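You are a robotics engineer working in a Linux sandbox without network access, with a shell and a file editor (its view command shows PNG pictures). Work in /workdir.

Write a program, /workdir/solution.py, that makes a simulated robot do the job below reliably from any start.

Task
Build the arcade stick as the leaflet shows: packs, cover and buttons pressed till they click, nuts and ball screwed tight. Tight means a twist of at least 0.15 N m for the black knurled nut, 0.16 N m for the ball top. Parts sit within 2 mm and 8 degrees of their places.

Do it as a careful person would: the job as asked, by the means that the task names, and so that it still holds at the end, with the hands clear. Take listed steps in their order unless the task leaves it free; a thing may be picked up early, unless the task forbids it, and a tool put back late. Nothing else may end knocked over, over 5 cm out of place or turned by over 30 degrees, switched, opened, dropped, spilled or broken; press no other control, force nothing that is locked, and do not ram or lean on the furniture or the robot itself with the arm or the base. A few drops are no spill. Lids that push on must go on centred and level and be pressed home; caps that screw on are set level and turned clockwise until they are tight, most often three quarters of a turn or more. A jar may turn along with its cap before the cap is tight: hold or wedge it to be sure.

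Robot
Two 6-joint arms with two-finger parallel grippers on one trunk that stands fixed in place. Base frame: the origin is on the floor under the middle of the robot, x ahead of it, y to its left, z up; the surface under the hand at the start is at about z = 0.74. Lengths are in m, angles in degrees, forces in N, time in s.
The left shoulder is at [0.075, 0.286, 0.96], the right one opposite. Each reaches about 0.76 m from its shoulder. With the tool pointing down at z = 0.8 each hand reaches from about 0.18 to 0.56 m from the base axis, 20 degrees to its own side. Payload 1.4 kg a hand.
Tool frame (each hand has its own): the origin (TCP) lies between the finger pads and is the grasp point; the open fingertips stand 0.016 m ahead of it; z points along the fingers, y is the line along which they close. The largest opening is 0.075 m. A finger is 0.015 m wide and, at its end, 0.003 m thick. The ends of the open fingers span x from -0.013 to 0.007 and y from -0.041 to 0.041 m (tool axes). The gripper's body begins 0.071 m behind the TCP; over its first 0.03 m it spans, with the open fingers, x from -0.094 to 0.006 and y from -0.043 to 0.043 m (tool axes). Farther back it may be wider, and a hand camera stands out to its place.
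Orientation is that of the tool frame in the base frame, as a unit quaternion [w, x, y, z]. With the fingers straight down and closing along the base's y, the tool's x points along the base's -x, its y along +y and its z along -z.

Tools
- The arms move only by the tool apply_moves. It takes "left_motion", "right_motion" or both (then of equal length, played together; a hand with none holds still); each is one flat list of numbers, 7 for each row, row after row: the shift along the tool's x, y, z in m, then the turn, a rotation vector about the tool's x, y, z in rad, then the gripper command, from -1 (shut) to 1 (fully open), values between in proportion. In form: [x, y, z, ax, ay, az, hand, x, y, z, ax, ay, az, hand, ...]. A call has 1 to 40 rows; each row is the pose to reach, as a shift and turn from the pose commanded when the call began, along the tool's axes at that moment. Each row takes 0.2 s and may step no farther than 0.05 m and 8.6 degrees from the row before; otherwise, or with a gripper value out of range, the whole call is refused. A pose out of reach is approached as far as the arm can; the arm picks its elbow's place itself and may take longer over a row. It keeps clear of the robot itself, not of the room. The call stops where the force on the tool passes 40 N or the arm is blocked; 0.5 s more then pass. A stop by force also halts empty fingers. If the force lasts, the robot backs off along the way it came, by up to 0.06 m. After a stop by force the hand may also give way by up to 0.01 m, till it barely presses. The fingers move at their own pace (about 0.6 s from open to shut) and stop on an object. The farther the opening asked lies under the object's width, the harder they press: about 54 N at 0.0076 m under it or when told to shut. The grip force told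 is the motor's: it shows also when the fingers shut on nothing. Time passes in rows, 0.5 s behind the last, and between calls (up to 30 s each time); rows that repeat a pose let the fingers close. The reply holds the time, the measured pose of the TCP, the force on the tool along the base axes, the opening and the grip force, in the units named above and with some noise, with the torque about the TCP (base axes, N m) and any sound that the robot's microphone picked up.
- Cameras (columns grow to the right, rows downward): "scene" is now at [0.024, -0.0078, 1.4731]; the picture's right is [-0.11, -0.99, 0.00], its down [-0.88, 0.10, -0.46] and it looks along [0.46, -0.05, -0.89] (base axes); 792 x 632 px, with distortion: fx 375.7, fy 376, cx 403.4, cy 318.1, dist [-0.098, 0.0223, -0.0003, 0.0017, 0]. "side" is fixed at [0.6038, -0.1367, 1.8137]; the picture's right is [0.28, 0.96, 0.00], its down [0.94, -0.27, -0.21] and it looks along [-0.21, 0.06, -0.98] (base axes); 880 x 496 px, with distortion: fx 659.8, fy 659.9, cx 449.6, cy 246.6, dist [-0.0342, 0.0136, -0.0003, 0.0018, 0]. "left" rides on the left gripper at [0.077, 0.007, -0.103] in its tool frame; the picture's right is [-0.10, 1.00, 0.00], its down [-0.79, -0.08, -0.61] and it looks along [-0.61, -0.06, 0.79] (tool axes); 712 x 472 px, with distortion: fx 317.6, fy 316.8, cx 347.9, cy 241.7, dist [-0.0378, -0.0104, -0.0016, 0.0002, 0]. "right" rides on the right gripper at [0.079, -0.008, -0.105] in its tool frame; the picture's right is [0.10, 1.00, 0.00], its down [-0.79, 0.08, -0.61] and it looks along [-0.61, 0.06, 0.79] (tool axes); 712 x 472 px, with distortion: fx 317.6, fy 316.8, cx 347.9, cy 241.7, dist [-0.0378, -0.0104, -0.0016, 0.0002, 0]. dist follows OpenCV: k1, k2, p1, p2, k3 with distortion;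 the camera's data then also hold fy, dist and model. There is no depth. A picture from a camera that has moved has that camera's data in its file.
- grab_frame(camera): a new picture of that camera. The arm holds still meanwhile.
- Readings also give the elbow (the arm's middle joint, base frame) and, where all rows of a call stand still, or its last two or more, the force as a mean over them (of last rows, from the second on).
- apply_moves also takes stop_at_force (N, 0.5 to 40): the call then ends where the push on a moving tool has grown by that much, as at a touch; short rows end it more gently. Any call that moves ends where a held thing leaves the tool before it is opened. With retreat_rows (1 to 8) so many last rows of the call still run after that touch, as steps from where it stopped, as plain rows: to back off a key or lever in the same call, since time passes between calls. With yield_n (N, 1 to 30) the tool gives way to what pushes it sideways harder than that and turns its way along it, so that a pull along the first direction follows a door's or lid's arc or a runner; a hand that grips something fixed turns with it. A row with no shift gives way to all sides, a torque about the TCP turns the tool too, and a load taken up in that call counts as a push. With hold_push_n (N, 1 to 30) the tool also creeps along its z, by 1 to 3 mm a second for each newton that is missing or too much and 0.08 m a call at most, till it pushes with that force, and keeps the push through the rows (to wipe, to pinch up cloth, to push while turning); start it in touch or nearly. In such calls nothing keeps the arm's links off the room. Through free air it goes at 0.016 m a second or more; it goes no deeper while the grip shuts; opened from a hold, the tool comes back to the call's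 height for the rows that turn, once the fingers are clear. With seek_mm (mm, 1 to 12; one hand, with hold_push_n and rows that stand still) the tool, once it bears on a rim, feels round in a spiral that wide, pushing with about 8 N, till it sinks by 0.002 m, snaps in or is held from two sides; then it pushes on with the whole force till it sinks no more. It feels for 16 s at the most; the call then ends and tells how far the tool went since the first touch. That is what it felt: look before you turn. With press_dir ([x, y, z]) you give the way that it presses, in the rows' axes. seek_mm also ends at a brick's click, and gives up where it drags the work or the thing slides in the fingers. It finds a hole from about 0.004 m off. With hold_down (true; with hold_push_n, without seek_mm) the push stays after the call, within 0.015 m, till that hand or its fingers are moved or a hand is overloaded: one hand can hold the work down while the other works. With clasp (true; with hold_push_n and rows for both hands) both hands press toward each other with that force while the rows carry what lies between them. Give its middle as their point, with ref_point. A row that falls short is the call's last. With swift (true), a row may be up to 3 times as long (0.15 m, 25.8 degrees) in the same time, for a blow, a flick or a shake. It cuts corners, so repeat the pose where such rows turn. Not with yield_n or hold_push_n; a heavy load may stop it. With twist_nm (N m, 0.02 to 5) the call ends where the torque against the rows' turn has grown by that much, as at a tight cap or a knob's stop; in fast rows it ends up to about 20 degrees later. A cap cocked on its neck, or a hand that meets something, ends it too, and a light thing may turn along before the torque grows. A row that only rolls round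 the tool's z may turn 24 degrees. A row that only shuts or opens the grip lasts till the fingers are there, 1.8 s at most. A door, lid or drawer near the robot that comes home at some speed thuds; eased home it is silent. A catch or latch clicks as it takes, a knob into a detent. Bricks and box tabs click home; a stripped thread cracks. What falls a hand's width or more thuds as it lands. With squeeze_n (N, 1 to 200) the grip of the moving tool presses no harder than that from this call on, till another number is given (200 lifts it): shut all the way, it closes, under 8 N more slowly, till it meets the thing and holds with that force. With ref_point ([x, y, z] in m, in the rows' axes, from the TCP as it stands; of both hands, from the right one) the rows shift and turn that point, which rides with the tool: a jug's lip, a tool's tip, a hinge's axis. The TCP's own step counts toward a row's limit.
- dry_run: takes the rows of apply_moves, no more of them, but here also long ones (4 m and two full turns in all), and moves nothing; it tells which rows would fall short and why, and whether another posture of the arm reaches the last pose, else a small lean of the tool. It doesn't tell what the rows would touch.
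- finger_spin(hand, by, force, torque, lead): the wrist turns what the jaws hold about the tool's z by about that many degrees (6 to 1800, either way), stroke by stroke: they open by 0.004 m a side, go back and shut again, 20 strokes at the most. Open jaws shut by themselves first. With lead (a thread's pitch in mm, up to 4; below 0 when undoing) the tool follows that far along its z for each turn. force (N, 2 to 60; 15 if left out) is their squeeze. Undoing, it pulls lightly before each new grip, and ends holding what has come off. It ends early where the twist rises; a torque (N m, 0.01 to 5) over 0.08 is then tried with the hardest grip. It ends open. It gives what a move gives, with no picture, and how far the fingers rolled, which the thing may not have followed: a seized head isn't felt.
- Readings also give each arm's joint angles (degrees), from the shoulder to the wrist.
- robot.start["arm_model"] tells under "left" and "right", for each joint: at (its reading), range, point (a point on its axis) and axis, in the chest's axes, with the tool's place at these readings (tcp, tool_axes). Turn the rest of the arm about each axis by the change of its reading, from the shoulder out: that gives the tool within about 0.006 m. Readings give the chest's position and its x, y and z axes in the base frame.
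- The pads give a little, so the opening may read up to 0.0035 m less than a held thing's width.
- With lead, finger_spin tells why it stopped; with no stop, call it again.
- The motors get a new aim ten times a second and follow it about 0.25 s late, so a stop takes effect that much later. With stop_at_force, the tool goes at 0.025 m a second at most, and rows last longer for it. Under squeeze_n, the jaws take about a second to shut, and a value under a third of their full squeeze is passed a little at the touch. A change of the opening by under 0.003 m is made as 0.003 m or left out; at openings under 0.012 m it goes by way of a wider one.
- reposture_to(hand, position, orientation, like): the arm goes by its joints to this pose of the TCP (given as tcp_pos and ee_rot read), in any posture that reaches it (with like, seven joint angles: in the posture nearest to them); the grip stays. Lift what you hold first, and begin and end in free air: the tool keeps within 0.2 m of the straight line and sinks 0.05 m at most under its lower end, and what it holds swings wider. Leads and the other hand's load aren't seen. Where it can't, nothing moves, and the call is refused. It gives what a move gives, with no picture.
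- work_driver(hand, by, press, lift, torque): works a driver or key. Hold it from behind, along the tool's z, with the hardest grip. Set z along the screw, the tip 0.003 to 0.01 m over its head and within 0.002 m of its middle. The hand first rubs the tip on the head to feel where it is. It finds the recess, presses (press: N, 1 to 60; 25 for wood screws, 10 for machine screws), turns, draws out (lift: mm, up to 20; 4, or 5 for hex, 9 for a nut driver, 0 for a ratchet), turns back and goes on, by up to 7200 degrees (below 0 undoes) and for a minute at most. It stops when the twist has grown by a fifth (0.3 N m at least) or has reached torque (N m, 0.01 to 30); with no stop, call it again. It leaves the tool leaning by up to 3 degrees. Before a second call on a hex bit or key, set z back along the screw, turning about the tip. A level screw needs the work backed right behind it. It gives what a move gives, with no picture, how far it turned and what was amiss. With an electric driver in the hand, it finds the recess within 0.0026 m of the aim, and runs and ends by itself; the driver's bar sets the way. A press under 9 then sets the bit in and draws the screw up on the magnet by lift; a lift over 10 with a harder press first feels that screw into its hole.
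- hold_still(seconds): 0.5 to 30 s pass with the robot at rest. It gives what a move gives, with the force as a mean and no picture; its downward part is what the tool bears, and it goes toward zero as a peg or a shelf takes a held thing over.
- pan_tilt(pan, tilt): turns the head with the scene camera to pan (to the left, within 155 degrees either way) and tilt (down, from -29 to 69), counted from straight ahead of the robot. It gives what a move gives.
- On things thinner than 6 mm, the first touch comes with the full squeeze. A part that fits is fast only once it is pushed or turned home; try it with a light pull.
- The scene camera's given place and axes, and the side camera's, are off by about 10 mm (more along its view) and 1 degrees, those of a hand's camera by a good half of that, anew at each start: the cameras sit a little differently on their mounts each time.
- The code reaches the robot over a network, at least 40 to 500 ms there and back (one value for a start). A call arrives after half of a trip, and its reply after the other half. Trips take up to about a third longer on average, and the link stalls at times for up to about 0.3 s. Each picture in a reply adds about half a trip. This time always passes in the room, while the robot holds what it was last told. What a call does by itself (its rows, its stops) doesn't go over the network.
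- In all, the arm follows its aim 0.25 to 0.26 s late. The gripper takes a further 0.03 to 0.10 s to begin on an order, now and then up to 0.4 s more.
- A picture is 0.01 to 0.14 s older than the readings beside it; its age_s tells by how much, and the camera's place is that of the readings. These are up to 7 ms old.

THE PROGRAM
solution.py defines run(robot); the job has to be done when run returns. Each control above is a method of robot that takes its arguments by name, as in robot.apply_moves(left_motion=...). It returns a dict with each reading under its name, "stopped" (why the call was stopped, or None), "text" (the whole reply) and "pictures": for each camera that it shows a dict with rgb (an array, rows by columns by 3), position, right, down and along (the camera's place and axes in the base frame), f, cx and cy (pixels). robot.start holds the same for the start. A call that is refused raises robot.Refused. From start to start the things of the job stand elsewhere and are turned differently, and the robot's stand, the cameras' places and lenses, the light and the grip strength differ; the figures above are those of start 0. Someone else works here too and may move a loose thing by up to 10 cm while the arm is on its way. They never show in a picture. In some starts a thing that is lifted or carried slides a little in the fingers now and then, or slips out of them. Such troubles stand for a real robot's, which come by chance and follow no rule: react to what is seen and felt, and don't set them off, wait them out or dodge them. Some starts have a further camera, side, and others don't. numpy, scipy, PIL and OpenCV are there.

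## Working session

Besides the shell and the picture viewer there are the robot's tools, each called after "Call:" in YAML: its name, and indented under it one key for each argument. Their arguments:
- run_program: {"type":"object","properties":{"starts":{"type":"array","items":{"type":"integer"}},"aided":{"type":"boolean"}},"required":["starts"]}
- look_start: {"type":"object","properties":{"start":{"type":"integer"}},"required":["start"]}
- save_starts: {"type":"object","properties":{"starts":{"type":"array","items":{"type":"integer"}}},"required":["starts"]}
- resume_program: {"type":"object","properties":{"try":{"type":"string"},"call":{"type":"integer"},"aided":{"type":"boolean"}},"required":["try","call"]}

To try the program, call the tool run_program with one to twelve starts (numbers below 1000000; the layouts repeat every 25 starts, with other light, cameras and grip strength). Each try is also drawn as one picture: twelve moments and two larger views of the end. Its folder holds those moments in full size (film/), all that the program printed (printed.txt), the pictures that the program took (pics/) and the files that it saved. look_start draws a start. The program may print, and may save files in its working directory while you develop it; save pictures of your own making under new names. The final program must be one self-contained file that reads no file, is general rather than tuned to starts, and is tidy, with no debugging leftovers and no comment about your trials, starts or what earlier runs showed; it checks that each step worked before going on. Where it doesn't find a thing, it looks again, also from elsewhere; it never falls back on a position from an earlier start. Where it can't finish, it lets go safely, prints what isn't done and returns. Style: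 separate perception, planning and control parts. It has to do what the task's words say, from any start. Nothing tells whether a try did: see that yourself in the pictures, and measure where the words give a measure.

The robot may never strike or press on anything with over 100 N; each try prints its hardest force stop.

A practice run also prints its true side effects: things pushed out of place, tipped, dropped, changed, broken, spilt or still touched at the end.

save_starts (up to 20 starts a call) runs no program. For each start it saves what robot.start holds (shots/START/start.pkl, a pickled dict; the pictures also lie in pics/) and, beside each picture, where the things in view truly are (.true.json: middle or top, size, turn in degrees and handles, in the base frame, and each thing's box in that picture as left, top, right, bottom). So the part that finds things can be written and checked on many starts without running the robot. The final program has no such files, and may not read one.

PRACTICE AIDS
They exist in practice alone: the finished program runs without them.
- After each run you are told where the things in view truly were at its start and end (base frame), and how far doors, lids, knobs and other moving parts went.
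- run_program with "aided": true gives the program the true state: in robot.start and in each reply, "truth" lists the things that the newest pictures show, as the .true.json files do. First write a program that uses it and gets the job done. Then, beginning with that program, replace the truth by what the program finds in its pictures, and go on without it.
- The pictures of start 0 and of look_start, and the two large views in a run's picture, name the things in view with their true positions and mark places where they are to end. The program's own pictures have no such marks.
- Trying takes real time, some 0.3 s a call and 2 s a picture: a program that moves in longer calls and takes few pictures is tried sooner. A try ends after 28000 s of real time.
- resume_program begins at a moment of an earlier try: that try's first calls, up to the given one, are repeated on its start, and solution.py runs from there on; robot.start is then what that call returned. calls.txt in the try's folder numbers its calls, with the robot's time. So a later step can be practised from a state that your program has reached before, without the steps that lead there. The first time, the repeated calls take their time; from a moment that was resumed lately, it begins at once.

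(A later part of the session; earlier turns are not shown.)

```bash
cd /workdir; cat src/i_planning.py
```

```text
# ======================================================================================================================
# Planning
# ======================================================================================================================

HOVER = 0.035
FINGER_GAP, RELEASE_GAP = 5 * MM, 2.5 * MM
AMPLE_ROOM = 0.02
REGRASP_COST, FAILURE_COST = 6.0, 4.0
STRETCHED_ELBOW = 43
STROKE_STEP, LONGEST_STROKE, STROKE_GAP = 5.0, 170, 7 * MM
PARKED = np.array([-40, 10, 90, 80, 90, -15.0])
TRUNK_PROBES = np.array([sphere for sphere in hand_spheres(0.06) if sphere[2] < -0.03 or sphere[2] > 0.012])


def room_for(frames, spheres, obstacles):
    """For each pose of a set of spheres: the least room beyond each obstacle's margin, and to anything but surfaces."""
    centres, radii = carry(frames, spheres[:, :3]).reshape(-1, 3), np.tile(spheres[:, 3], len(frames))
    owners = np.repeat(np.arange(len(frames)), len(spheres))
    room, elbow_room = np.full((2, len(frames)), AMPLE_ROOM)
    if not len(frames):
        return room, elbow_room
    low, high = centres - radii[:, None], centres + radii[:, None]
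    lowest, highest = low.min(0), high.max(0)
    for obstacle in obstacles:
        start, end = obstacle.low - obstacle.margin - AMPLE_ROOM, obstacle.high + obstacle.margin + AMPLE_ROOM
        if (lowest > end).any() or (highest < start).any():
            continue
        near = np.flatnonzero(low[:, 2] < end[2])
        near = near[((low[near] < end) & (high[near] > start)).all(1)]
        left = obstacle.shape.distance(carry(obstacle.inward, centres[near])) - radii[near] - obstacle.margin
        np.minimum.at(room, owners[near], left)
        if not obstacle.is_surface:
            np.minimum.at(elbow_room, owners[near], left)
    return room, elbow_room


def strain(joints):
    """A cost that grows toward the joints' ends and toward a stretched arm, and is infinite beyond them."""
    margins = np.minimum(joints - JOINT_LIMITS[:, 0], JOINT_LIMITS[:, 1] - joints)
    margins[..., 2] -= 22
    cost = (np.clip(1 - margins / 20, 0, None) ** 2).sum(-1)
    return np.where(margins.min(-1) > 3, cost, np.inf)


def part_spheres(kind):
    corners = kind.shape.corners
    corners = corners[::3] if kind.is_round else np.vstack([corners, kind.shape.edges["point"][::4]])
    return np.c_[corners, np.full(len(corners), 1 * MM)]


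@dataclass
class Choice:
    """A pose, or a run of poses, for a hand."""
    hand: str
    tool: np.ndarray
    cost: float


@dataclass
class Grasp(Choice):
    width: float
    opening: float
    is_rough: bool = False

    def is_like(self, hand, tools):
        distance, angle = gap(self.tool, tools)
        return (self.hand == hand) & (distance < 0.012) & (angle < 17)

    def following(self, kind, before, after):
        """A rough grasp is hard to come by, so it moves along with a part that has hardly moved; else None."""
        if self.is_rough and gap(before, after)[0] < 3 * MM and kind.turn_between(before, after) < 15:
            return replace(self, tool=moved(self.tool, (place_of(after) - place_of(before)) * [1, 1, 0]))
        return None

    def cost_of_change(self, hand, tools):
        return np.where(self.is_like(hand, tools), gap(tools, self.tool)[1] / 30, 2.5)


def cost_of(choice):
    return choice.cost


class Planner:
    """Chooses poses and paths for one hand."""

    def __init__(self, world, calibration):
        self.world, self.calibration, self.hand = world, calibration, calibration.hand
        self.trunk = [Obstacle(CHEST, np.eye(4), 15 * MM), Obstacle(SHOULDER, pose(place=shoulder_of(self.hand)), 14 * MM)]

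    def trunk_room(self, joints):
        return room_for(chain(self.hand, joints)[0], TRUNK_PROBES, self.trunk)[0]

    def reach_costs(self, tools):
        joints = self.calibration.joints(tools, exact=False)
        costs = strain(joints) + np.nan_to_num(np.clip((STRETCHED_ELBOW + 12 - joints[:, 2]) / 25, 0, None)) ** 2
        near = np.flatnonzero(np.isfinite(costs) & (place_of(tools @ shift(z=-0.1))[:, 0] < 0.32))
        room = self.trunk_room(joints[near])
        costs[near] += np.where(room > 0, np.clip(1 - room / 0.01, 0, None) ** 2, np.inf)
        return costs

    def pose_costs(self, tools, opening, obstacles, hover=HOVER):
        """What it costs to come down to each pose from above with the fingers that far apart."""
        costs = np.where(axis_of(tools)[:, 2] < -0.45, 0.0, np.inf)
        for lift in (0, hover):
            alive = np.flatnonzero(np.isfinite(costs))
            costs[alive] += self.reach_costs(moved(tools[alive], lift * Z)) / 2
        spheres = hand_spheres(opening)
        for lift, chosen in ((0, spheres[[0, 3, -1]]), (0, spheres), (hover / 2, spheres), (hover, spheres)):
            alive = np.flatnonzero(np.isfinite(costs))
            room, elbow_room = room_for(moved(tools[alive], lift * Z), chosen, obstacles)
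            crowding = 3 * np.clip(1 - elbow_room / 0.008, 0, None) ** 2 * (chosen is spheres) / (1 + 2 * (lift > 0))
            costs[alive] += np.where(room > 0, crowding, np.inf)
        return costs + (angle_between(axis_of(tools), -Z) / 35) ** 2 + 4 * axis_of(tools, 1)[:, 2] ** 2

    def preference(self, tools, favoured):
        """Poses like those of grasps that have failed cost more, and those like the favoured grasp less."""
        costs = sum(FAILURE_COST * grasp.is_like(self.hand, tools) for grasp in self.world.failed_grasps)
        return costs if favoured is None else costs + favoured.cost_of_change(self.hand, tools)

    def grasp_costs(self, kind, frame, obstacles, grasps=None, widths=None, finger_gap=FINGER_GAP, stroke=0, favoured=None):
        """For each grasp of a part at this pose: the cost and the tool's pose at the best spin.

        The hand is to be able to turn the part clockwise from there by `stroke` spins.
        """
        grasps, widths = (kind.grasps, kind.widths) if grasps is None else (grasps, widths)
        if kind.is_round and abs(frame[2, 2]) < 0.99:
            frame = frame @ turn(Z, np.arctan2(frame[2, 1], frame[2, 0]) / DEG)
        tools = (frame @ kind.spins)[:, None] @ grasps
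        costs = np.empty(tools.shape[:2])
        for width in np.unique(widths):
            chosen = widths == width
            costs[:, chosen] = self.pose_costs(tools[:, chosen].reshape(-1, 4, 4), width + 2 * finger_gap,
                                               obstacles).reshape(len(tools), -1)
        costs = np.mean([np.roll(costs, spins, 0) for spins in range(stroke + 1)], 0) + self.preference(tools, favoured)
        best, columns = costs.argmin(0), np.arange(len(grasps))
        return costs[best, columns], tools[best, columns]

    def rough_grasp(self, part, favoured=None):
        """A grasp that may shut askew and turn the part, and brush what it lies on. It will do to bring it to a better place."""
        yaw, pitch, roll, bite = grid(np.arange(0, 360, 7.5), np.arange(-45, 61, 5), range(-16, 17, 8), (7, 5, 3, 1, -1, -3)).T
        kind, attitudes = part.kind, tool_pose(np.zeros(3), yaw, pitch) @ turn(X, roll)
        corners, closings = carry(part.frame, kind.shape.corners), axis_of(attitudes, 1)
        along, depths = closings @ corners.T, axis_of(attitudes) @ corners.T
        touched = [side * along > (side * along).max(1, keepdims=True) - 1 * MM for side in (1, -1)]
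        middles = np.mean([chosen @ corners / chosen.sum(1, keepdims=True) for chosen in touched], 0)
        ahead = np.max([np.where(chosen, depths, np.inf).min(1) for chosen in touched], 0) - dot(middles, axis_of(attitudes))
        tools = moved(attitudes, middles) @ shift(1 * MM, 0, ahead + bite * MM - FINGERTIP)
        proper = np.unique(axis_of(products(part.frame @ kind.spins, kind.grasps), 1).round(3), axis=0)
        costs = np.arccos(abs(closings @ unit(proper).T).max(1).clip(0, 1)) / DEG / 12 + (7 - bite) ** 2 / 16
        openings = np.ceil(np.ptp(along, axis=1) / MM + 7) * MM
        costs[openings > FULL_OPENING] = np.inf
        for opening in np.unique(openings[np.isfinite(costs)]):
            chosen = openings == opening
            costs[chosen] += self.pose_costs(moved(tools[chosen], 1 * MM * Z), opening, self.world.obstacles(self.hand, part))
        costs += self.preference(tools, favoured)
        best = costs.argmin()
        return Grasp(self.hand, tools[best], costs[best], np.ptp(along[best]), openings[best], is_rough=True)

    def raised(self, joints, lift):
        """The posture that much higher: straight up where that is in reach, else tipped back at the shoulder."""
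        tool = chain(self.hand, joints)[0]
        higher = solve_joints(self.hand, moved(tool, lift * Z))
        if strain(higher) < strain(joints) + 0.5:
            return higher
        return joints - np.eye(6)[1] * lift / max(0.2, norm((place_of(tool) - shoulder_of(self.hand))[:2])) / DEG

    def path(self, start, goal, spheres, but=None):
        """Joint postures from one to another, over whatever lies between."""
        obstacles, best = self.world.obstacles(self.hand, but), None
        for lift in (0, 0.02, 0.04, 0.06, 0.09, 0.12, 0.16, 0.2):
            first, last = self.raised(start, lift), self.raised(goal, lift)
            count = int(abs(last - first).max() / 1.5) + 2
            postures = np.linspace(first, last, count)
            room = np.minimum(room_for(self.calibration.tool(postures), spheres, obstacles)[0], self.trunk_room(postures) + 0.01)
            wanted = np.minimum(0.015, np.minimum(room[0] + 0.002 * np.arange(count), room[-1] + 0.002 * np.arange(count)[::-1]))
            shortfall = (np.maximum(wanted, 0.004) - 0.001 - room).max()
            if best is None or shortfall < best[0]:
                best = shortfall, lift, first, last
            if shortfall <= 0:
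                break
        _, lift, first, last = best
        return [first, last, goal] if lift else [goal]

    def practice_views(self, joints, count):
        """Postures that differ widely and all show the case, in a handy order."""
        yaw, pitch, lean, side, distance = grid(np.arange(0, 360, 20), range(-20, 51, 14), (-22, 0, 22), (-0.08, 0, 0.08), (0.2, 0.26)).T
        attitudes, eye = tool_pose(np.zeros(3), yaw, pitch) @ turn(X, lean), place_of(self.calibration.mount())
        sights = eye + np.outer(distance, [-np.sin(17 * DEG), 0, np.cos(17 * DEG)])
        targets = carry(self.world.case, np.outer(side, Y) - 0.01 * X)
        tools = moved(attitudes, targets - (attitudes[:, :3, :3] @ sights[..., None])[..., 0])
        postures = self.calibration.joints(tools, exact=False)
        usable = (self.reach_costs(tools) < 0.5) & (angle_between(place_of(tools @ pose(place=eye)) - targets, Z) < 42)
        spheres = hand_spheres(FULL_OPENING) + [0, 0, 0, 0.02]
        postures = postures[usable][room_for(tools[usable], spheres, self.world.obstacles(self.hand))[0] > 0.015]
        scaled = postures / [20, 25, 25, 30, 15, 60]
        chosen = [norm(scaled - scaled.mean(0)).argmin()]
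        while len(chosen) < count:
            chosen.append(norm(scaled[:, None] - scaled[chosen]).min(1).argmax())
        tour = [joints]
        while chosen:
            tour.append(postures[chosen.pop(int(abs(postures[chosen] - tour[-1]).max(1).argmin()))])
        return tour[1:]

    def cheapest_with_room(self, tools, costs, joints, spheres, room, but=None):
        """The poses in reach that leave this much room, cheapest first, and their costs with the way there."""
        costs = costs + self.reach_costs(tools)
        costs += np.nan_to_num(abs(self.calibration.joints(tools, exact=False) - joints).max(1)) / 120
        order = np.argsort(costs)[:min(400, np.isfinite(costs).sum())]
        order = order[room_for(tools[order], spheres, self.world.obstacles(self.hand, but))[0] > room]
        return tools[order], costs[order]

    def viewpoint(self, target, joints, distance, slant, toward=Z, avoid=(), but=None):
        """A pose from which the hand's camera sees a point at a slant to `toward`, and not as the eyes in `avoid` did."""
        yaw, pitch, ahead, scale = grid(np.arange(0, 360, 15), np.arange(-22.5, 76, 7.5), (9, 17, 25), (1, 1.25, 1.6)).T
        attitudes, eye = tool_pose(np.zeros(3), yaw, pitch), place_of(self.calibration.mount())
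        sights = eye + (distance * scale)[:, None] * np.c_[-np.sin(ahead * DEG), 0 * ahead, np.cos(ahead * DEG)]
        tools = moved(attitudes, target - (attitudes[:, :3, :3] @ sights[..., None])[..., 0])
        backs = place_of(tools @ pose(place=eye)) - target
        costs = ((angle_between(backs, toward) - slant) / 15) ** 2 + 3 * (scale - 1) + abs(ahead - 17) / 40
        for other in avoid:
            costs += 6 * np.exp(-(angle_between(backs, other - target) / 35) ** 2)
        tools, costs = self.cheapest_with_room(tools, costs, joints, hand_spheres(FULL_OPENING), 0.012, but)
        if not len(tools):
            return Choice(self.hand, None, np.inf)
        lines = target + (place_of(tools @ pose(place=eye))[:, None] - target) * np.linspace(0.08, 0.9, 14)[:, None]
        room = room_for(pose(place=lines.reshape(-1, 3)), np.zeros((1, 4)), self.world.obstacles(self.hand, but) + self.trunk)[0]
        costs += 8 * np.clip(1 - room.reshape(-1, 14).min(1) / 0.008, 0, 2)
        return Choice(self.hand, tools[costs.argmin()], costs.min())

    def showing_pose(self, in_hand, joints, spheres):
        """A pose, low in front of the robot, in which the underside of a held part faces the other arm."""
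        side = SIDES[self.hand]
        x, z, yaw, pitch, roll = grid((0.3, 0.36), (0.87, 0.9), range(0, 360, 15), range(15, 91, 15), range(-90, 181, 45)).T
        tools = tool_pose(np.c_[x, np.full(len(x), 0.03 * side), z], yaw, pitch) @ turn(Z, roll)
        costs = (angle_between(-axis_of(tools @ in_hand), [0, -side, -0.25]) / 15) ** 2 + z / 0.05
        costs[axis_of(tools)[:, 1] * side > 0.1] = np.inf
        tools, costs = self.cheapest_with_room(tools, costs, joints, spheres, 0.015)
        return Choice(self.hand, tools[costs.argmin()], costs.min()) if len(tools) else Choice(self.hand, None, np.inf)

    def pressing_pose(self, part, joints):
        """A pose in which the shut fingertips touch the middle of a part's top."""
        top = place_of(part.frame) + part.kind.shape.corners[:, 2].max() * Z
        tools = tool_pose(top, *grid(np.arange(0, 360, 15), np.arange(-45, 46, 7.5)).T) @ shift(0, 0, -FINGERTIP)
        costs = self.pose_costs(moved(tools, 4 * MM * Z), 0, self.world.obstacles(self.hand, part), 0.02)
        costs += (angle_between(axis_of(tools), -Z) / 20) ** 2
        costs += np.nan_to_num(abs(self.calibration.joints(tools, exact=False) - joints).max(1)) / 60
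        return Choice(self.hand, tools[costs.argmin()], costs.min())

    def turning_costs(self, tools, opening, part):
        """The fingertips may pass things closely; the rest of the hand swings wider and is given more room."""
        spheres = hand_spheres(opening)
        spheres[:, 3] += np.interp(spheres[:, 2], (-8 * MM, 10 * MM), (3 * MM, -1 * MM))
        room = room_for(tools, spheres, self.world.obstacles(self.hand, part))[0]
        return np.where(room > 0, self.reach_costs(tools), np.inf)

    def is_bent(self, tools):
        """Whether the elbow is bent enough for fine work."""
        return np.nan_to_num(self.calibration.joints(tools, exact=False)[:, 2]) > STRETCHED_ELBOW

    def first_stroke(self, part, frame, in_hand, opening):
        """The poses through which a part that is at `frame` can be turned clockwise in the grasp that brought it."""
        tools = frame @ turn(Z, -np.arange(0, 220, STROKE_STEP)) @ inverse(in_hand)
        usable = np.isfinite(self.turning_costs(tools, opening, part)) & self.is_bent(tools)
        return tools[:max(2, np.argmin(np.r_[usable, False]))]

    def best_stroke(self, part, thread):
        """The poses of a clockwise sweep of the fingers round a mounted part, where there is most room for it."""
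        best, point = Choice(self.hand, None, np.inf), place_of(part.frame) + thread.height * MM * Z
        for lean in (0, 7.5, -7.5, 15, -15, 22.5, -22.5, 30, -30, 37.5):
            tools = pose(place=point) @ turn(Z, -np.arange(0, 720, STROKE_STEP)) @ pinch(thread.bite, 180 - lean)
            costs = self.turning_costs(tools, thread.width * MM + 2 * STROKE_GAP, part) + self.reach_costs(moved(tools, 0.025 * Z))
            for usable, risk in ((np.isfinite(costs) & self.is_bent(tools), 0), (np.isfinite(costs), 6)):
                edges = np.flatnonzero(np.diff(np.r_[False, usable, False])).reshape(-1, 2)
                for start, end in edges[np.diff(edges)[:, 0] > 5]:
                    cost = 1000 / (STROKE_STEP * (end - start - 1)) + costs[start:end].mean() / 2 + abs(lean) / 15 + risk
                    spare = max(0, int(end - start - LONGEST_STROKE / STROKE_STEP) // 2)
                    best = min(best, Choice(self.hand, tools[start + spare:end - spare], cost), key=cost_of)
        return best


class Route:
    """How a part gets to its seat: at once, or by being set down on the mat and taken again in another grasp."""

    def __init__(self, world, planners, part, step):
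        self.world, self.planners, self.part, self.kind, self.step = world, planners, part, part.kind, step
        self.seat_costs, self.stations, self.tables, self.values = {}, None, {}, None

    def obstacles(self, hand):
        return self.world.obstacles(hand, self.part)

    def at_seat(self, hand, grasps=None, widths=None):
        stroke = 3 if isinstance(self.step.fastening, Thread) else 0
        costs, tools = map(np.array, zip(*[
            self.planners[hand].grasp_costs(self.kind, self.world.case @ arrival, self.obstacles(hand), grasps, widths,
                                            RELEASE_GAP, stroke) for arrival in self.step.arrivals()]))
        costs = 1.5 * costs + np.array(self.step.tilts)[:, None] / 3
        best, columns = costs.argmin(0), np.arange(costs.shape[1])
        return costs[best, columns], tools[best, columns]

    def free_spots(self):
        """Roomy places on the mat, within easy reach of either hand or of both."""
        half = self.kind.shape.corners.max(0)[:2].min()
        spots = grid(*(np.arange(low + half + 0.012, high - half - 0.011, 0.012) for low, high in MAT_AREA.T), [0.0])
        spots = carry(self.world.bench, spots) * [1, 1, 0] + (MAT_TOP + 0.004) * Z
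        upright = [obstacle for obstacle in self.world.obstacles(but=self.part) if obstacle.shape not in (MAT, TABLE)]
        room = np.min([obstacle.shape.distance(carry(obstacle.inward, spots)) for obstacle in upright], 0) - half
        base = np.where(room > 0.012, 3 * np.clip(1 - room / 0.05, 0, None) ** 2, np.inf)
        base += norm(spots - place_of(self.part.frame)) + norm(spots - place_of(self.world.case @ self.step.seat))
        reach = [((norm((spots - shoulder_of(hand))[:, :2]) - 0.4) / 0.08) ** 2 for hand in SIDES]
        chosen = []
        for costs in (sum(reach), *reach, sum(reach), *reach):
            costs = costs + base + sum(np.where(norm(spots - spot) < 0.06, np.inf, 0) for spot in chosen)
            if np.isfinite(costs.min()):
                chosen.append(spots[costs.argmin()])
        return chosen

    def find_stations(self):
        """Resting poses on the mat, each with what is left to do from there."""
        kind, frames, risks = self.kind, [], []
        overturned = angle_between(axis_of(self.part.frame), Z) > 15
        for spot, (index, rest) in itertools.product(self.free_spots(), enumerate(kind.rests)):
            up = axis_of(rest)[2]
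            if index == 0 or overturned and up > -0.99:
                yaws = [0] if index == 0 and kind.is_round else np.arange(0, kind.period if index == 0 else 360, 30)
                frames += [self.world.resting(kind, turn(Z, yaw) @ rest, spot) for yaw in yaws]
                risks += [1.5 * bool(index)] * len(yaws)
        frames, risks = np.reshape(frames, (-1, 4, 4)), np.array(risks)
        fits = room_for(frames, part_spheres(kind), self.world.obstacles(but=self.part))[1] > 0.005
        fits &= room_for(moved(frames, 0.01 * Z), part_spheres(kind), self.world.obstacles(but=self.part))[0] > 0.005
        self.stations, risks = frames[fits], risks[fits]
        self.tables = {hand: np.reshape([planner.grasp_costs(kind, frame, self.obstacles(hand))[0] for frame in self.stations],
                                        (-1, len(kind.grasps))) for hand, planner in self.planners.items()}
        self.values = np.full(len(self.stations), np.inf)
        for _ in range(4):
            self.values = REGRASP_COST + risks + np.min([(table + kind.costs + self.costs_to_go(hand)).min(1)
                                                         for hand, table in self.tables.items()], 0)

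    def costs_to_go(self, hand):
        if hand not in self.seat_costs:
            self.seat_costs[hand] = self.at_seat(hand)[0]
        if self.stations is None or not len(self.stations):
            return self.seat_costs[hand]
        return np.minimum(self.seat_costs[hand], (self.tables[hand] + self.values[:, None]).min(0))

    def grasp(self, favoured=None):
        """The best first grasp, or None. Where none fits, the fingers open less, or take the part roughly."""
        for finger_gap in () if favoured and favoured.is_rough else (FINGER_GAP, RELEASE_GAP):
            picks = [(hand, *planner.grasp_costs(self.kind, self.part.frame, self.obstacles(hand), finger_gap=finger_gap, favoured=favoured))
                     for hand, planner in self.planners.items()]
            picks = [pick for pick in picks if np.isfinite(pick[1]).any()]
            while picks:
                best = min((self.best_of(*pick, finger_gap) for pick in picks), key=cost_of)
                if best.cost < REGRASP_COST + 1 or self.stations is not None:
                    if np.isfinite(best.cost):
                        return best
                    break
                self.find_stations()
        best = min((planner.rough_grasp(self.part, favoured) for planner in self.planners.values()), key=cost_of)
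        return best if np.isfinite(best.cost) else None

    def best_of(self, hand, costs, tools, finger_gap):
        """Of one hand's grasps, the one with the cheapest way on."""
        costs = costs + self.kind.costs + self.costs_to_go(hand)
        best = costs.argmin()
        width = self.kind.widths[best]
        return Grasp(hand, tools[best], costs[best], width, width + 2 * finger_gap)

    def to_seat(self, hand, grasp, width):
        (cost,), (tool,) = self.at_seat(hand, grasp[None], np.array([width]))
        return Choice(hand, tool, cost)

    def to_station(self, hand, grasp, width):
        if self.stations is None:
            self.find_stations()
        best = Choice(hand, None, np.inf)
        for frame, value in sorted(zip(self.stations, np.minimum(self.values, 100)), key=lambda item: item[1]):
            if value < best.cost:
                (cost,), (tool,) = self.planners[hand].grasp_costs(self.kind, moved(frame, 1.5 * MM * Z), self.obstacles(hand),
                                                                   grasp[None], np.array([width]), RELEASE_GAP)
                best = min(best, Choice(hand, tool, cost + value), key=cost_of)
        return best

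    def to_mat(self, hand, spheres):
        """A pose low over the mat in which to let go of the part, however it is held."""
        attitudes = tool_pose(np.zeros(3), *grid(np.arange(0, 360, 30), np.arange(-30, 46, 15)).T)
        depths = (spheres[:, 3] - carry(attitudes, spheres[:, :3])[..., 2]).max(1) + 2 * MM
        tools = products(pose(place=np.array(self.free_spots()) * [1, 1, 0] + MAT_TOP * Z), moved(attitudes, np.outer(depths, Z)))
        costs = self.planners[hand].reach_costs(tools) + angle_between(axis_of(tools), -Z) / 30
        costs[room_for(tools, spheres, self.obstacles(hand))[0] < 0] = np.inf
        return Choice(hand, tools[costs.argmin()], costs.min())
```

```bash
cd /workdir; cat src/h_parts.py
```

```text
# ======================================================================================================================
# Perception: the parts
# ======================================================================================================================

CELL, RING, SEARCH_REACH = 2 * MM, 4 * MM, 20 * MM
PLAINLY_THERE, STILL_THERE, CLOSE_CALL = 0.75, 0.5, 0.08
GLOSS_ALLOWANCES = {NUT: (0.1, 0.5), SLEEVE: (0.1, 0.5), WASHER: (0.25, 0.5), COVER: (0.25, 0), BUTTONS["white"]: (0.15, 0.8)}
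HUES = dict(red=(5, 2.3), orange=(36, 2.2), yellow=(55, 2.2), green=(130, 1.35), blue=(-144, 1.3), purple=(-86, 0.65))
HUE_CIRCLE = np.exp(2j * np.pi * np.arange(3) / 3) * np.sqrt(2 / 3)


def likeness(colour, departure):
    """How well departures from the bare surface's colour (as logarithms) suit a part of this colour, from 0 to 1."""
    brightness, chroma = departure.mean(-1), departure @ HUE_CIRCLE
    if colour in HUES:
        hue, strength = HUES[colour]
        off_hue = np.angle(chroma * np.exp(-1j * hue * DEG), deg=True)
        return np.clip(2.5 * abs(chroma) / strength - 0.5, 0, 1) * np.exp(-(off_hue / 15) ** 4)
    shade = dict(white=brightness / 0.5, black=-brightness / 1.6 - 0.15, grey=brightness / 0.3)[colour]
    return np.clip(shade, 0, 1) * np.clip(2 - abs(chroma) / 0.25, 0, 1)


def blurred(image, weights, width):
    """A weighted mean over a neighbourhood that is `width` cells wide."""
    weights = weights.astype(np.float32)[..., None]
    stack = np.dstack([image.reshape(weights.shape[:2] + (-1,)) * weights, weights]).astype(np.float32)
    coarse = max(1, int(width / 2))
    small = cv2.GaussianBlur(cv2.resize(stack, None, fx=1 / coarse, fy=1 / coarse, interpolation=cv2.INTER_AREA), (0, 0), width / coarse)
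    stack = cv2.resize(small, stack.shape[1::-1])
    return (stack[..., :-1] / (stack[..., -1:] + 1e-4)).reshape(image.shape)


class Overview:
    """A picture as seen from above: how each cell of the bench departs from the colour of the bare surface there."""

    def __init__(self, world, picture):
        self.world, self.picture = world, picture
        xs, ys = (np.arange(low - 0.03, high + 0.03, CELL) for low, high in TABLE_AREA.T)
        cells = grid(xs, ys, [0.0]).reshape(len(xs), len(ys), 3)
        case, mat, table = world.inside_case(carry(world.bench, cells)), inside_by(MAT_AREA, cells), inside_by(TABLE_AREA, cells)
        self.corner = cells[0, 0].copy()
        cells[case < 0, 2] = MAT_TOP - CASE_TOP
        self.places = carry(world.bench, cells)
        self.pixels = picture.project(self.places)
        uprights = [carry(thing.frame, piece.corners) for thing in world.uprights() for piece in thing.shape.pieces]
        self.shown = np.where(case < 0, picture.is_free(self.pixels, picture.without(uprights, 1)),
                              picture.is_free(self.pixels, picture.without(uprights[1:], 1)))
        self.plain = self.shown & ((case < 0) | picture.is_free(self.pixels, picture.without(world.dark_marks(), 2)))
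        self.plain &= (abs(case) > 3 * MM) & (abs(mat + 1 * MM) > 3 * MM) & (table > 3 * MM)
        colours = np.log(sample(picture.light, self.pixels) + DARK_NOISE)
        self.ground = np.zeros_like(colours)
        for surface in (case > 0, (case <= 0) & (mat > 0), mat <= 0):
            bare = self.plain & surface
            if bare.any():
                usual = np.median(colours[bare], 0)
                ground = usual
                for tolerance in (1.0, 0.6, 0.35):
                    ground = usual + blurred(colours - usual, bare & (norm(colours - ground) < tolerance), 14)
                self.ground[surface] = ground[surface]
        self.departure = colours - self.ground

    def usable(self, kind):
        return (self.shown if kind.colour in HUES else self.plain).astype(np.uint8)

    def spots(self, kind, free, count):
        """The pixels and places at which the bench looks most like this kind of part."""
        usable = self.usable(kind) & self.picture.is_free(self.pixels, free)
        like, width = likeness(kind.colour, self.departure), 0.6 * np.ptp(kind.shape.corners, axis=0)[:2].min() / 2 / CELL
        response = blurred(like * usable, 0.4 + 0.6 * usable, width) - 0.8 * blurred(like, usable, 3 * width)
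        peaks = np.argwhere((response >= cv2.dilate(response, np.ones((7, 7)))) & (response > 0.06))
        found = []
        for place in self.places[tuple(peaks[np.argsort(-response[tuple(peaks.T)])].T)]:
            if len(found) < count and all(norm(place - other) > 1.3 * kind.shape.radius for other in found):
                found.append(place)
        return found


def oddness(frame):
    return np.interp(frame[2, 2], (-0.8, -0.5, 0.98, 1), (0.08, 0.04, 0.04, 0))


class Patch:
    """A finer look at an overview round one spot, for matching silhouettes against the colour of a kind of part."""

    def __init__(self, overview, kind, free, spot, reach):
        self.world, self.picture, self.view = overview.world, overview.picture, (overview.picture, free)
        self.kind, self.spot = kind, spot
        self.cell = 1 * MM if kind.shape.radius < 0.04 else 2 * MM
        self.half = int((1.5 * kind.shape.radius + reach + 2 * RING) / self.cell)
        self.reach, steps = int(reach / self.cell), np.arange(-self.half, self.half + 1) * self.cell
        places = spot + grid(steps, steps, [0.0]).reshape(len(steps), len(steps), 3)
        pixels, cells = self.picture.project(places), ((self.world.on_bench(places) - overview.corner) / CELL)[..., 1::-1]
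        departure = np.log(sample(self.picture.light, pixels) + DARK_NOISE) - sample(overview.ground, cells, cv2.INTER_NEAREST)
        self.usable = (self.picture.is_free(pixels, free) & self.picture.is_free(cells, overview.usable(kind))).astype(np.float32)
        self.like = np.max([likeness(colour, departure) for colour in (kind.colour, kind.label) if colour], 0).astype(np.float32) * self.usable

    def flattened(self, points):
        """Where the lines of sight through points meet the level of the spot."""
        eye = self.picture.eye
        return eye + (points - eye) * ((self.spot[2] - eye[2]) / (points[..., 2:] - eye[2]))

    def lifted(self, place, z):
        eye = self.picture.eye
        return eye + (place - eye) * (z - eye[2]) / (place[2] - eye[2])

    def scores(self, frame, reach):
        """By how much the colour suits the part better inside its silhouette than round it, for each shift."""
        half = self.half - reach
        inside = np.zeros((2 * half + 1,) * 2, np.uint8)
        for piece in self.kind.shape.pieces:
            cells = (self.flattened(carry(frame, piece.corners)) - self.spot)[:, 1::-1] / self.cell + half
            middle = cells.mean(0)
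            outline = cv2.convexHull(np.round((cells - 0.4 * unit(cells - middle)) * 16).astype(np.int32))
            cv2.fillConvexPoly(inside, outline, 1, shift=4)
        ring = cv2.dilate(inside, cv2.getStructuringElement(cv2.MORPH_ELLIPSE, (2 * int(RING / self.cell) + 1,) * 2)) - inside
        means = [cv2.matchTemplate(self.like, mask, cv2.TM_CCORR)
                 / np.maximum(cv2.matchTemplate(self.usable, mask, cv2.TM_CCORR), least * mask.sum() + 1)
                 for mask, least in ((inside.astype(np.float32), 0.75), (ring.astype(np.float32), 0.4))]
        return means[0] - means[1]

    def match(self, attitude):
        """The best score of the part in this attitude, and its pose."""
        height = self.world.resting(self.kind, attitude, self.spot)[2, 3]
        scores = self.scores(pose(attitude[:3, :3], self.lifted(self.spot, height)), self.reach)
        place = self.spot + np.r_[np.subtract(np.unravel_index(scores.argmax(), scores.shape), self.reach), 0] * self.cell
        height = self.world.resting(self.kind, attitude, self.lifted(place, height))[2, 3]
        return scores.max(), pose(attitude[:3, :3], self.lifted(place, height))

    def score(self, frame):
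        middle = self.reach
        offset = (self.flattened(place_of(frame)) - self.spot) / self.cell
        row, column = np.clip(np.round(offset[:2]), -middle, middle).astype(int)
        return self.scores(moved(frame, self.lifted(self.spot - np.array([row, column, 0]) * self.cell, frame[2, 3])
                                 - self.lifted(self.spot, frame[2, 3])), middle)[middle + row, middle + column]

    def backing(self, frame):
        """What the silhouette adds to the evidence of the edges. Gloss may take it away, and the cover's misleads."""
        allowance, weight = GLOSS_ALLOWANCES.get(self.kind, (0, 1))
        return allowance + weight * max(self.score(frame), 0)

    def matches(self):
        """Scores and poses, best first."""
        attitudes = likely_attitudes(self.world, self.kind, self.lifted(self.spot, self.spot[2] + 5 * MM))
        found = [(score - oddness(frame), frame) for score, frame in map(self.match, attitudes)]
        return sorted(found, key=lambda item: -item[0])


def levelled(kind, frame):
    """The attitude in which the part can rest that is nearest to the given one."""
    up, ups = frame[2, :3], (np.array(kind.rests)[:, None] @ kind.spins)[..., 2, :3].reshape(-1, 3)
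    nearest = ups[(ups @ up).argmax()]
    if kind.is_round:
        nearest = np.r_[unit(up[:2] + 1e-9) * norm(nearest[:2]), nearest[2]]
    return pose((swing_onto(swing(frame, nearest), Z) @ frame)[:3, :3], place_of(frame))


def likely_attitudes(world, kind, point):
    """The ways in which a part may lie at a point; at the mat's edge it may lean outward."""
    yaws = turn(Z, np.arange(0, 360, 15))
    groups = [yaws[:round(kind.period / 15) if abs(rest[2, 2]) > 0.99 else 24] @ rest for rest in kind.rests]
    if world.at_mat_edge(kind, point) and kind.shape.radius < 0.04:
        local = world.on_bench(point)
        insides = np.r_[local[:2] - MAT_AREA[0], MAT_AREA[1] - local[:2]]
        hinge = swing(world.bench, np.array([-Y, X, Y, -X])[insides.argmin()])
        groups += [turn(hinge, tilt) @ groups[0] for tilt in ((15, 30, 45) if kind.is_round else (18,))]
    return np.concatenate(groups[:1] if kind is BALL else groups)


def centred(kind, picture, free, frame, reach):
    """The pose, at the same height, at which the part's edges lie best on those of the picture."""
    _, shifted = best_shift(kind.shape, picture, free, frame, reach / picture.pixel_size(place_of(frame)))
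    return pose(frame[:3, :3], picture.on_level(picture.project(place_of(shifted)), frame[2, 3])[0])


def distinct(kind, scored, count):
    """The best-scoring poses that differ in attitude."""
    chosen = []
    for _, frame in sorted(scored, key=lambda item: -item[0]):
        if len(chosen) < count and all(kind.turn_between(frame, other) > 18 for other in chosen):
            chosen.append(frame)
    return chosen


def drafted(patch, frame):
    """The score and the pose of a part that is fitted to one view, free to lean."""
    fit = fit_pose(patch.kind.shape, [patch.view], frame, belief((10, 10, 3), (12, 12, 20)), reaches=(6, 3, 2))
    return scrutiny(patch.kind.shape, *patch.view, fit.frame) + patch.backing(fit.frame), fit.frame


def drafts_by_silhouette(patch):
    """Scores and poses that begin from where the colours suit the part."""
    kind = patch.kind
    matches = [(score + (frame[2, 2] > 0.999 and kind.is_round), frame) for score, frame in patch.matches()]
    best = sorted(score for score, _ in matches)[-2:][0]
    return [drafted(patch, centred(kind, *patch.view, frame, 3 * MM if best > 0.45 else SEARCH_REACH))
            for frame in distinct(kind, [match for match in matches if match[0] > best - 0.25], 32)]


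def drafts_by_outline(patch, point):
    """Scores and poses that begin from where the edges suit the part. Gloss and shade spoil a colourless silhouette."""
    world, kind = patch.world, patch.kind
    if kind is WASHER and norm(point - world.washer_place) < 0.025:
        point = world.washer_place
    attitudes = likely_attitudes(world, kind, point)
    if world.at_mat_edge(kind, point):
        attitudes = np.concatenate([attitudes, turn(Z, np.arange(0, 360, 45)) @ turn(Y, 22)])
    return [drafted(patch, centred(kind, *patch.view, world.resting(kind, attitude, point), SEARCH_REACH)) for attitude in attitudes]


def drafts_by_top(kind, picture, free, frame, reach):
    """Scores and poses at which a box's top, level with that at `frame`, lies on edges. A glossy box shows little else."""
    corner = kind.shape.corners.max(0)
    sides, inner, half = np.round(corner[:2] / MM).astype(int), int(reach / MM), int((norm(corner) + reach) / MM)
    steps, near = np.arange(-half, half + 1) * MM, slice(half - inner, half + inner + 1)
    pixels = picture.project(place_of(frame) + grid(steps, steps, corner[2:]).reshape(len(steps), len(steps), 3))
    view, drafts = np.dstack([sample(np.log(picture.light.mean(-1) + DARK_NOISE), pixels), picture.is_free(pixels, free)]), []

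    def on_two_sides(grey, shown, apart, length):
        change = abs(cv2.blur(np.roll(grey, 1, 0) - np.roll(grey, -1, 0), (9, 1)))
        edges = cv2.blur(np.where(shown > 0.99, clearness(cv2.dilate(change, np.ones((3, 1)))), 0.3), (2 * length, 1))
        return (np.roll(edges, apart, 0) + np.roll(edges, -apart, 0))[near, near]

    for yaw in np.arange(0, 180, 1.5):
        grey, shown = cv2.split(cv2.warpAffine(view, cv2.getRotationMatrix2D((half, half), -yaw, 1), view.shape[:2]))
        scores = on_two_sides(grey, shown, *sides) + on_two_sides(grey.T, shown.T, *sides[::-1]).T
        offset = np.subtract(np.unravel_index(scores.argmax(), scores.shape), inner) * MM
        drafts.append((scores.max(), pose(place=place_of(frame)) @ turn(Z, yaw) @ shift(*offset)))
    return drafts


def ways_to_rest(world, kind, frame, views):
    """A part fitted as lying flat and, where that differs, as leaning on something; each with how unlikely that is."""
    flat = world.resting(kind, frame if kind is BALL else levelled(kind, frame), place_of(frame))
    turns = (0.01, 0.01) if kind is BALL else ((1, 1, 25), (15, 15, 25))
    flat = fit_pose(kind.shape, views, flat, belief((10, 10, 0.5), turns[0])).frame
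    leaning = fit_pose(kind.shape, views, frame, belief((10, 10, 3), turns[1])).frame
    yield flat, oddness(flat)
    if angle_between(leaning[2, :3], flat[2, :3]) > 7 or abs(leaning[2, 3] - flat[2, 3]) > 4.5 * MM:
        yield leaning, oddness(flat) + (0.03 if world.at_mat_edge(kind, place_of(leaning)) else 0.12)


def drafts_near(overview, view, part):
    """The likeliest poses near a part's supposed place, each with the patch of its kind, for all that may lie there."""
    world, point, drafts = overview.world, place_of(part.frame), []
    spot = overview.picture.on_level(overview.picture.project(point), world.floor(point))[0]
    for kind in world.lookalikes(part.kind):
        patch = Patch(overview, kind, view[1], spot, SEARCH_REACH)
        if kind is COVER:
            scored = drafts_by_top(kind, *view, world.resting(kind, UPRIGHT, point), 3 * SEARCH_REACH)
        else:
            scored = drafts_by_outline(patch, point) if kind in (NUT, WASHER, SLEEVE) else drafts_by_silhouette(patch)
        drafts += [(patch, frame) for frame in distinct(kind, scored, 8 if kind is NUT else 3)]
    return drafts


@dataclass
class Verdict:
    """How plainly the last view shows a part, and the other poses that suit the views nearly as well."""
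    score: float
    kind: Kind
    frame: np.ndarray
    rivals: list


def recognise(drafts, views):
    """Chooses the draft that suits the views best. Each view may be a little off."""
    found = []
    for patch, draft in drafts:
        for frame, handicap in ways_to_rest(patch.world, patch.kind, draft, views):
            eased = [fit_pose(patch.kind.shape, [view], frame, belief((2, 2, 0.7), 1), reaches=(4, 3, 2)).frame for view in views]
            scores = [scrutiny(patch.kind.shape, *view, own) for view, own in zip(views, eased)]
            scores[-1] += patch.backing(eased[-1])
            found.append((np.mean(scores) - handicap, scores[-1], patch.kind, eased[-1]))
    best, score, kind, frame = max(found, key=lambda item: item[0])
    rivals = [other for rank, _, other_kind, other in found if rank > best - CLOSE_CALL
              and (other_kind is not kind or kind is not BALL and kind.turn_between(frame, other) > 25)]
    return Verdict(score, kind, frame, rivals)


def identify(overview, part):
    """Brings a loose part up to date from a close view; tells whether it is there. Earlier views count unless it has moved."""
    world, picture = overview.world, overview.picture
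    views = [(picture, picture.without(world.hulls(but=part, unchecked=False)))]
    drafts = drafts_near(overview, views[0], part)
    verdict = recognise(drafts, views)
    if part.views:
        drafts += [(drafts[0][0], frame) for frame in [part.frame] + part.rivals]
        known = recognise([draft for draft in drafts if gap(draft[1], part.frame)[0] < 12 * MM], part.views[-3:] + views)
        if known.score > STILL_THERE and (known.score > verdict.score - 0.4 or gap(verdict.frame, known.frame)[0] < 5 * MM):
            verdict, views = known, part.views[-3:] + views
    score, kind, frame = verdict.score, verdict.kind, verdict.frame
    say("identify", part.kind.name, "->", kind.name, "views", len(views), "rivals", len(verdict.rivals), "score %.2f" % score, "tilt %.0f" % angle_between(axis_of(frame), Z), "slant %.0f" % angle_between(picture.eye - place_of(frame), Z), offset_of(frame, part.frame)[:3] / MM, place_of(frame) / MM)  # dev
    note("fit", number=picture.number, kind=kind.name, frame=frame, score=score, views=len(views), before=part.frame, was=part.kind.name, had=len(part.views))  # dev
    part.support = score
    if len(views) == 1 and score < PLAINLY_THERE:
        part.views = []
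        return False
    if kind is BALL and part.kind is BALL:
        frame = pose(part.frame[:3, :3], place_of(frame))
    part.kind, part.frame, part.views, part.rivals = kind, frame, views, verdict.rivals
    for other in world.parts_at(place_of(frame)):
        if other.state == "loose" and not other.views:
            world.parts.remove(other)
    if kind is BALL:
        find_bore(part, *views[-1], 2 * MM)
    return True


def shows_well(picture, part, target):
    """Whether a close view of one part is also good for another."""
    place = place_of(part.frame)
    return (gap(part.frame, target.frame)[0] < 0.12 and angle_between(picture.eye - place, Z) < 50
            and picture.is_free(picture.project(place + 0.02 * np.c_[circle(8), np.zeros(8)])).all())


def find_parts(world, picture, wanted, least_score):
    """Looks for the wanted kinds of part, plainest first, wherever no part is known to be; adds them to the world."""
    overview = Overview(world, picture)
    for kinds in SEARCH_ORDER:
        missing = [kind for kind in wanted if kind in kinds]
        if not missing:
            continue
        free = picture.without(world.hulls(), 1)
        spots = overview.spots(missing[0], free, len(missing) + 4)
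        best = {kind: [Patch(overview, kind, free, spot, 5 * MM + kind.shape.radius ** 2 / 0.11).matches()[0] for spot in spots]
                for kind in set(missing)}
        note("candidates", best={kind.name: value for kind, value in best.items()})  # dev
        scores = np.array([[-1 if world.is_blank(kind, place_of(frame)) else score for score, frame in best[kind]]
                           for kind in missing])
        for row, column in zip(*linear_sum_assignment(-scores)):
            frame = best[missing[row]][column][1]
            if scores[row, column] > least_score and not world.parts_at(place_of(frame)):
                world.parts.append(Part(missing[row], frame, support=scores[row, column]))


def find_bore(part, picture, free, reach):
    """Turns the ball's frame to where its bore shows, or else to where it may yet be; tells whether it shows."""
    _, frame = best_shift(BALL.shape, picture, free, part.frame, reach / picture.pixel_size(place_of(part.frame)))
    frame = fit_pose(BALL.shape, [(picture, free)], frame, belief(5, 0.01)).frame
    directions = spread_directions(4000)
    first = unit(np.cross(directions, [0.48, 0.6, 0.64]))
    rings = directions[:, None] + np.multiply.outer([0.1, 0.28], circle(8) @ np.stack([first, np.cross(directions, first)], 1))
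    pixels = picture.project(carry(frame, BALL_RADIUS * MM * unit(rings)))
    inside, outside = np.log(sample(picture.light, pixels) + DARK_NOISE)
    shown = angle_between(swing(frame, directions), picture.eye - place_of(frame)) < 60
    shown &= picture.is_free(pixels[1], free).all(-1) & (np.median(outside[..., 0] - outside[..., 1], -1) > 0.8)
    darkness = shown * (np.quantile(outside[..., 0], 0.25, axis=-1) - inside[..., 0].mean(-1))
    seen, bore_at = darkness.max() > 0.45, -Z
    if seen:
        bore_at = unit(np.maximum(darkness - 0.6 * darkness.max(), 0) @ directions)
        part.unseen = directions[angle_between(directions, bore_at) < 10]
    else:
        for candidates in (part.unseen, spread_directions(500)):
            part.unseen = candidates[~shown[(candidates @ directions.T).argmax(1)]]
            if len(part.unseen) > 5:
                break
        if shown[0]:
            crowds = (part.unseen @ part.unseen.T > np.cos(25 * DEG)).sum(1)
            bore_at = part.unseen[(crowds * (3 - part.unseen[:, 2])).argmax()]
    rotation = swing_onto(-Z, bore_at)
    say("bore", seen, "%.2f" % darkness.max(), "shown", shown.sum(), "turned %.0f" % angle_between(-Z, bore_at), "tilt %.0f" % angle_between(swing(part.frame, bore_at), -Z), offset_of(frame, part.frame)[:3] / MM)  # dev
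    note("bore", number=picture.number, frame=frame @ rotation, seen=seen, darkness=darkness.max())  # dev
    part.frame, part.unseen = part.frame @ rotation, part.unseen @ rotation[:3, :3]
    return seen


def at_like_distance(eye, frame, before):
    """A small part's size in a picture tells little of its distance. That is mostly kept, unless the part has plainly slid."""
    sight, move = unit(place_of(before) - eye), place_of(frame) - place_of(before)
    along = sight * (move @ sight)
    return moved(frame, -along * np.interp(norm(move - along), (2 * MM, 4 * MM), (0.75, 0)))


def fit_held(picture, kind, in_hand, surety):
    """The pose in the tool's frame of a part between the fingers, and the best evidence that there has been for it.

    A part that has shown more plainly before is taken to have moved only where that fits much better.
    """
    tool, shape, views = picture.tool, kind.shape_over_case, [(picture, picture.free)]
    slack = belief((2, 0.4, 2), (1, 0.01 if kind is BALL else 3, 1), tool)
    stayed = fit_pose(shape, views, tool @ in_hand, belief(0.2, 0.2), reaches=(3, 2))
    eased, *slid = (fit_pose(shape, views, tool @ shift(*slide) @ in_hand, slack, reaches=(6, 4, 3, 2, 2))
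                    for slide in np.array([(0, 0, 0), (0, 0, 5), (4, 0, 0), (-4, 0, 0)]) * MM)
    slipped = max(slid, key=lambda fit: fit.evidence)
    handicap = 0.15 if eased.evidence < surety - 0.1 else -0.03
    _, fit = max([(stayed.evidence, stayed), (eased.evidence - handicap, eased), (slipped.evidence - 0.15, slipped)],
                 key=lambda item: item[0])
    frame = at_like_distance(picture.eye, fit.frame, tool @ in_hand) if kind.is_round else fit.frame
    say("held", kind.name, "evidence %.2f %.2f %.2f" % (stayed.evidence, eased.evidence, slipped.evidence), "support %.2f" % fit.support, fit.count, offset_of(inverse(tool) @ frame, in_hand) / PU)  # dev
    note("held", number=picture.number, kind=kind.name, frame=frame, before=tool @ in_hand, evidence=fit.evidence)  # dev
    return inverse(tool) @ frame, max(surety, fit.evidence) if fit is stayed else fit.evidence


def height_on_seat(picture, part):
    """How far a mounted part shows above its seat; NaN if it doesn't show there."""
    fits = [fit_pose(part.kind.shape_over_case, [(picture, picture.free)], moved(part.frame, lift * Z), belief((0.7, 0.7, 3), 1.5))
            for lift in (0, 5 * MM)]
    fit = max(fits, key=lambda fit: fit.evidence)
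    say("seated", part.kind.name, "evidence %.2f" % fit.evidence, "support %.2f" % fit.support, fit.count, offset_of(fit.frame, part.frame) / PU)  # dev
    note("seated", number=picture.number, kind=part.kind.name, frame=fit.frame, before=part.frame, evidence=fit.evidence)  # dev
    return offset_of(fit.frame, part.frame)[2] if fit.evidence > 0.45 else np.nan
```

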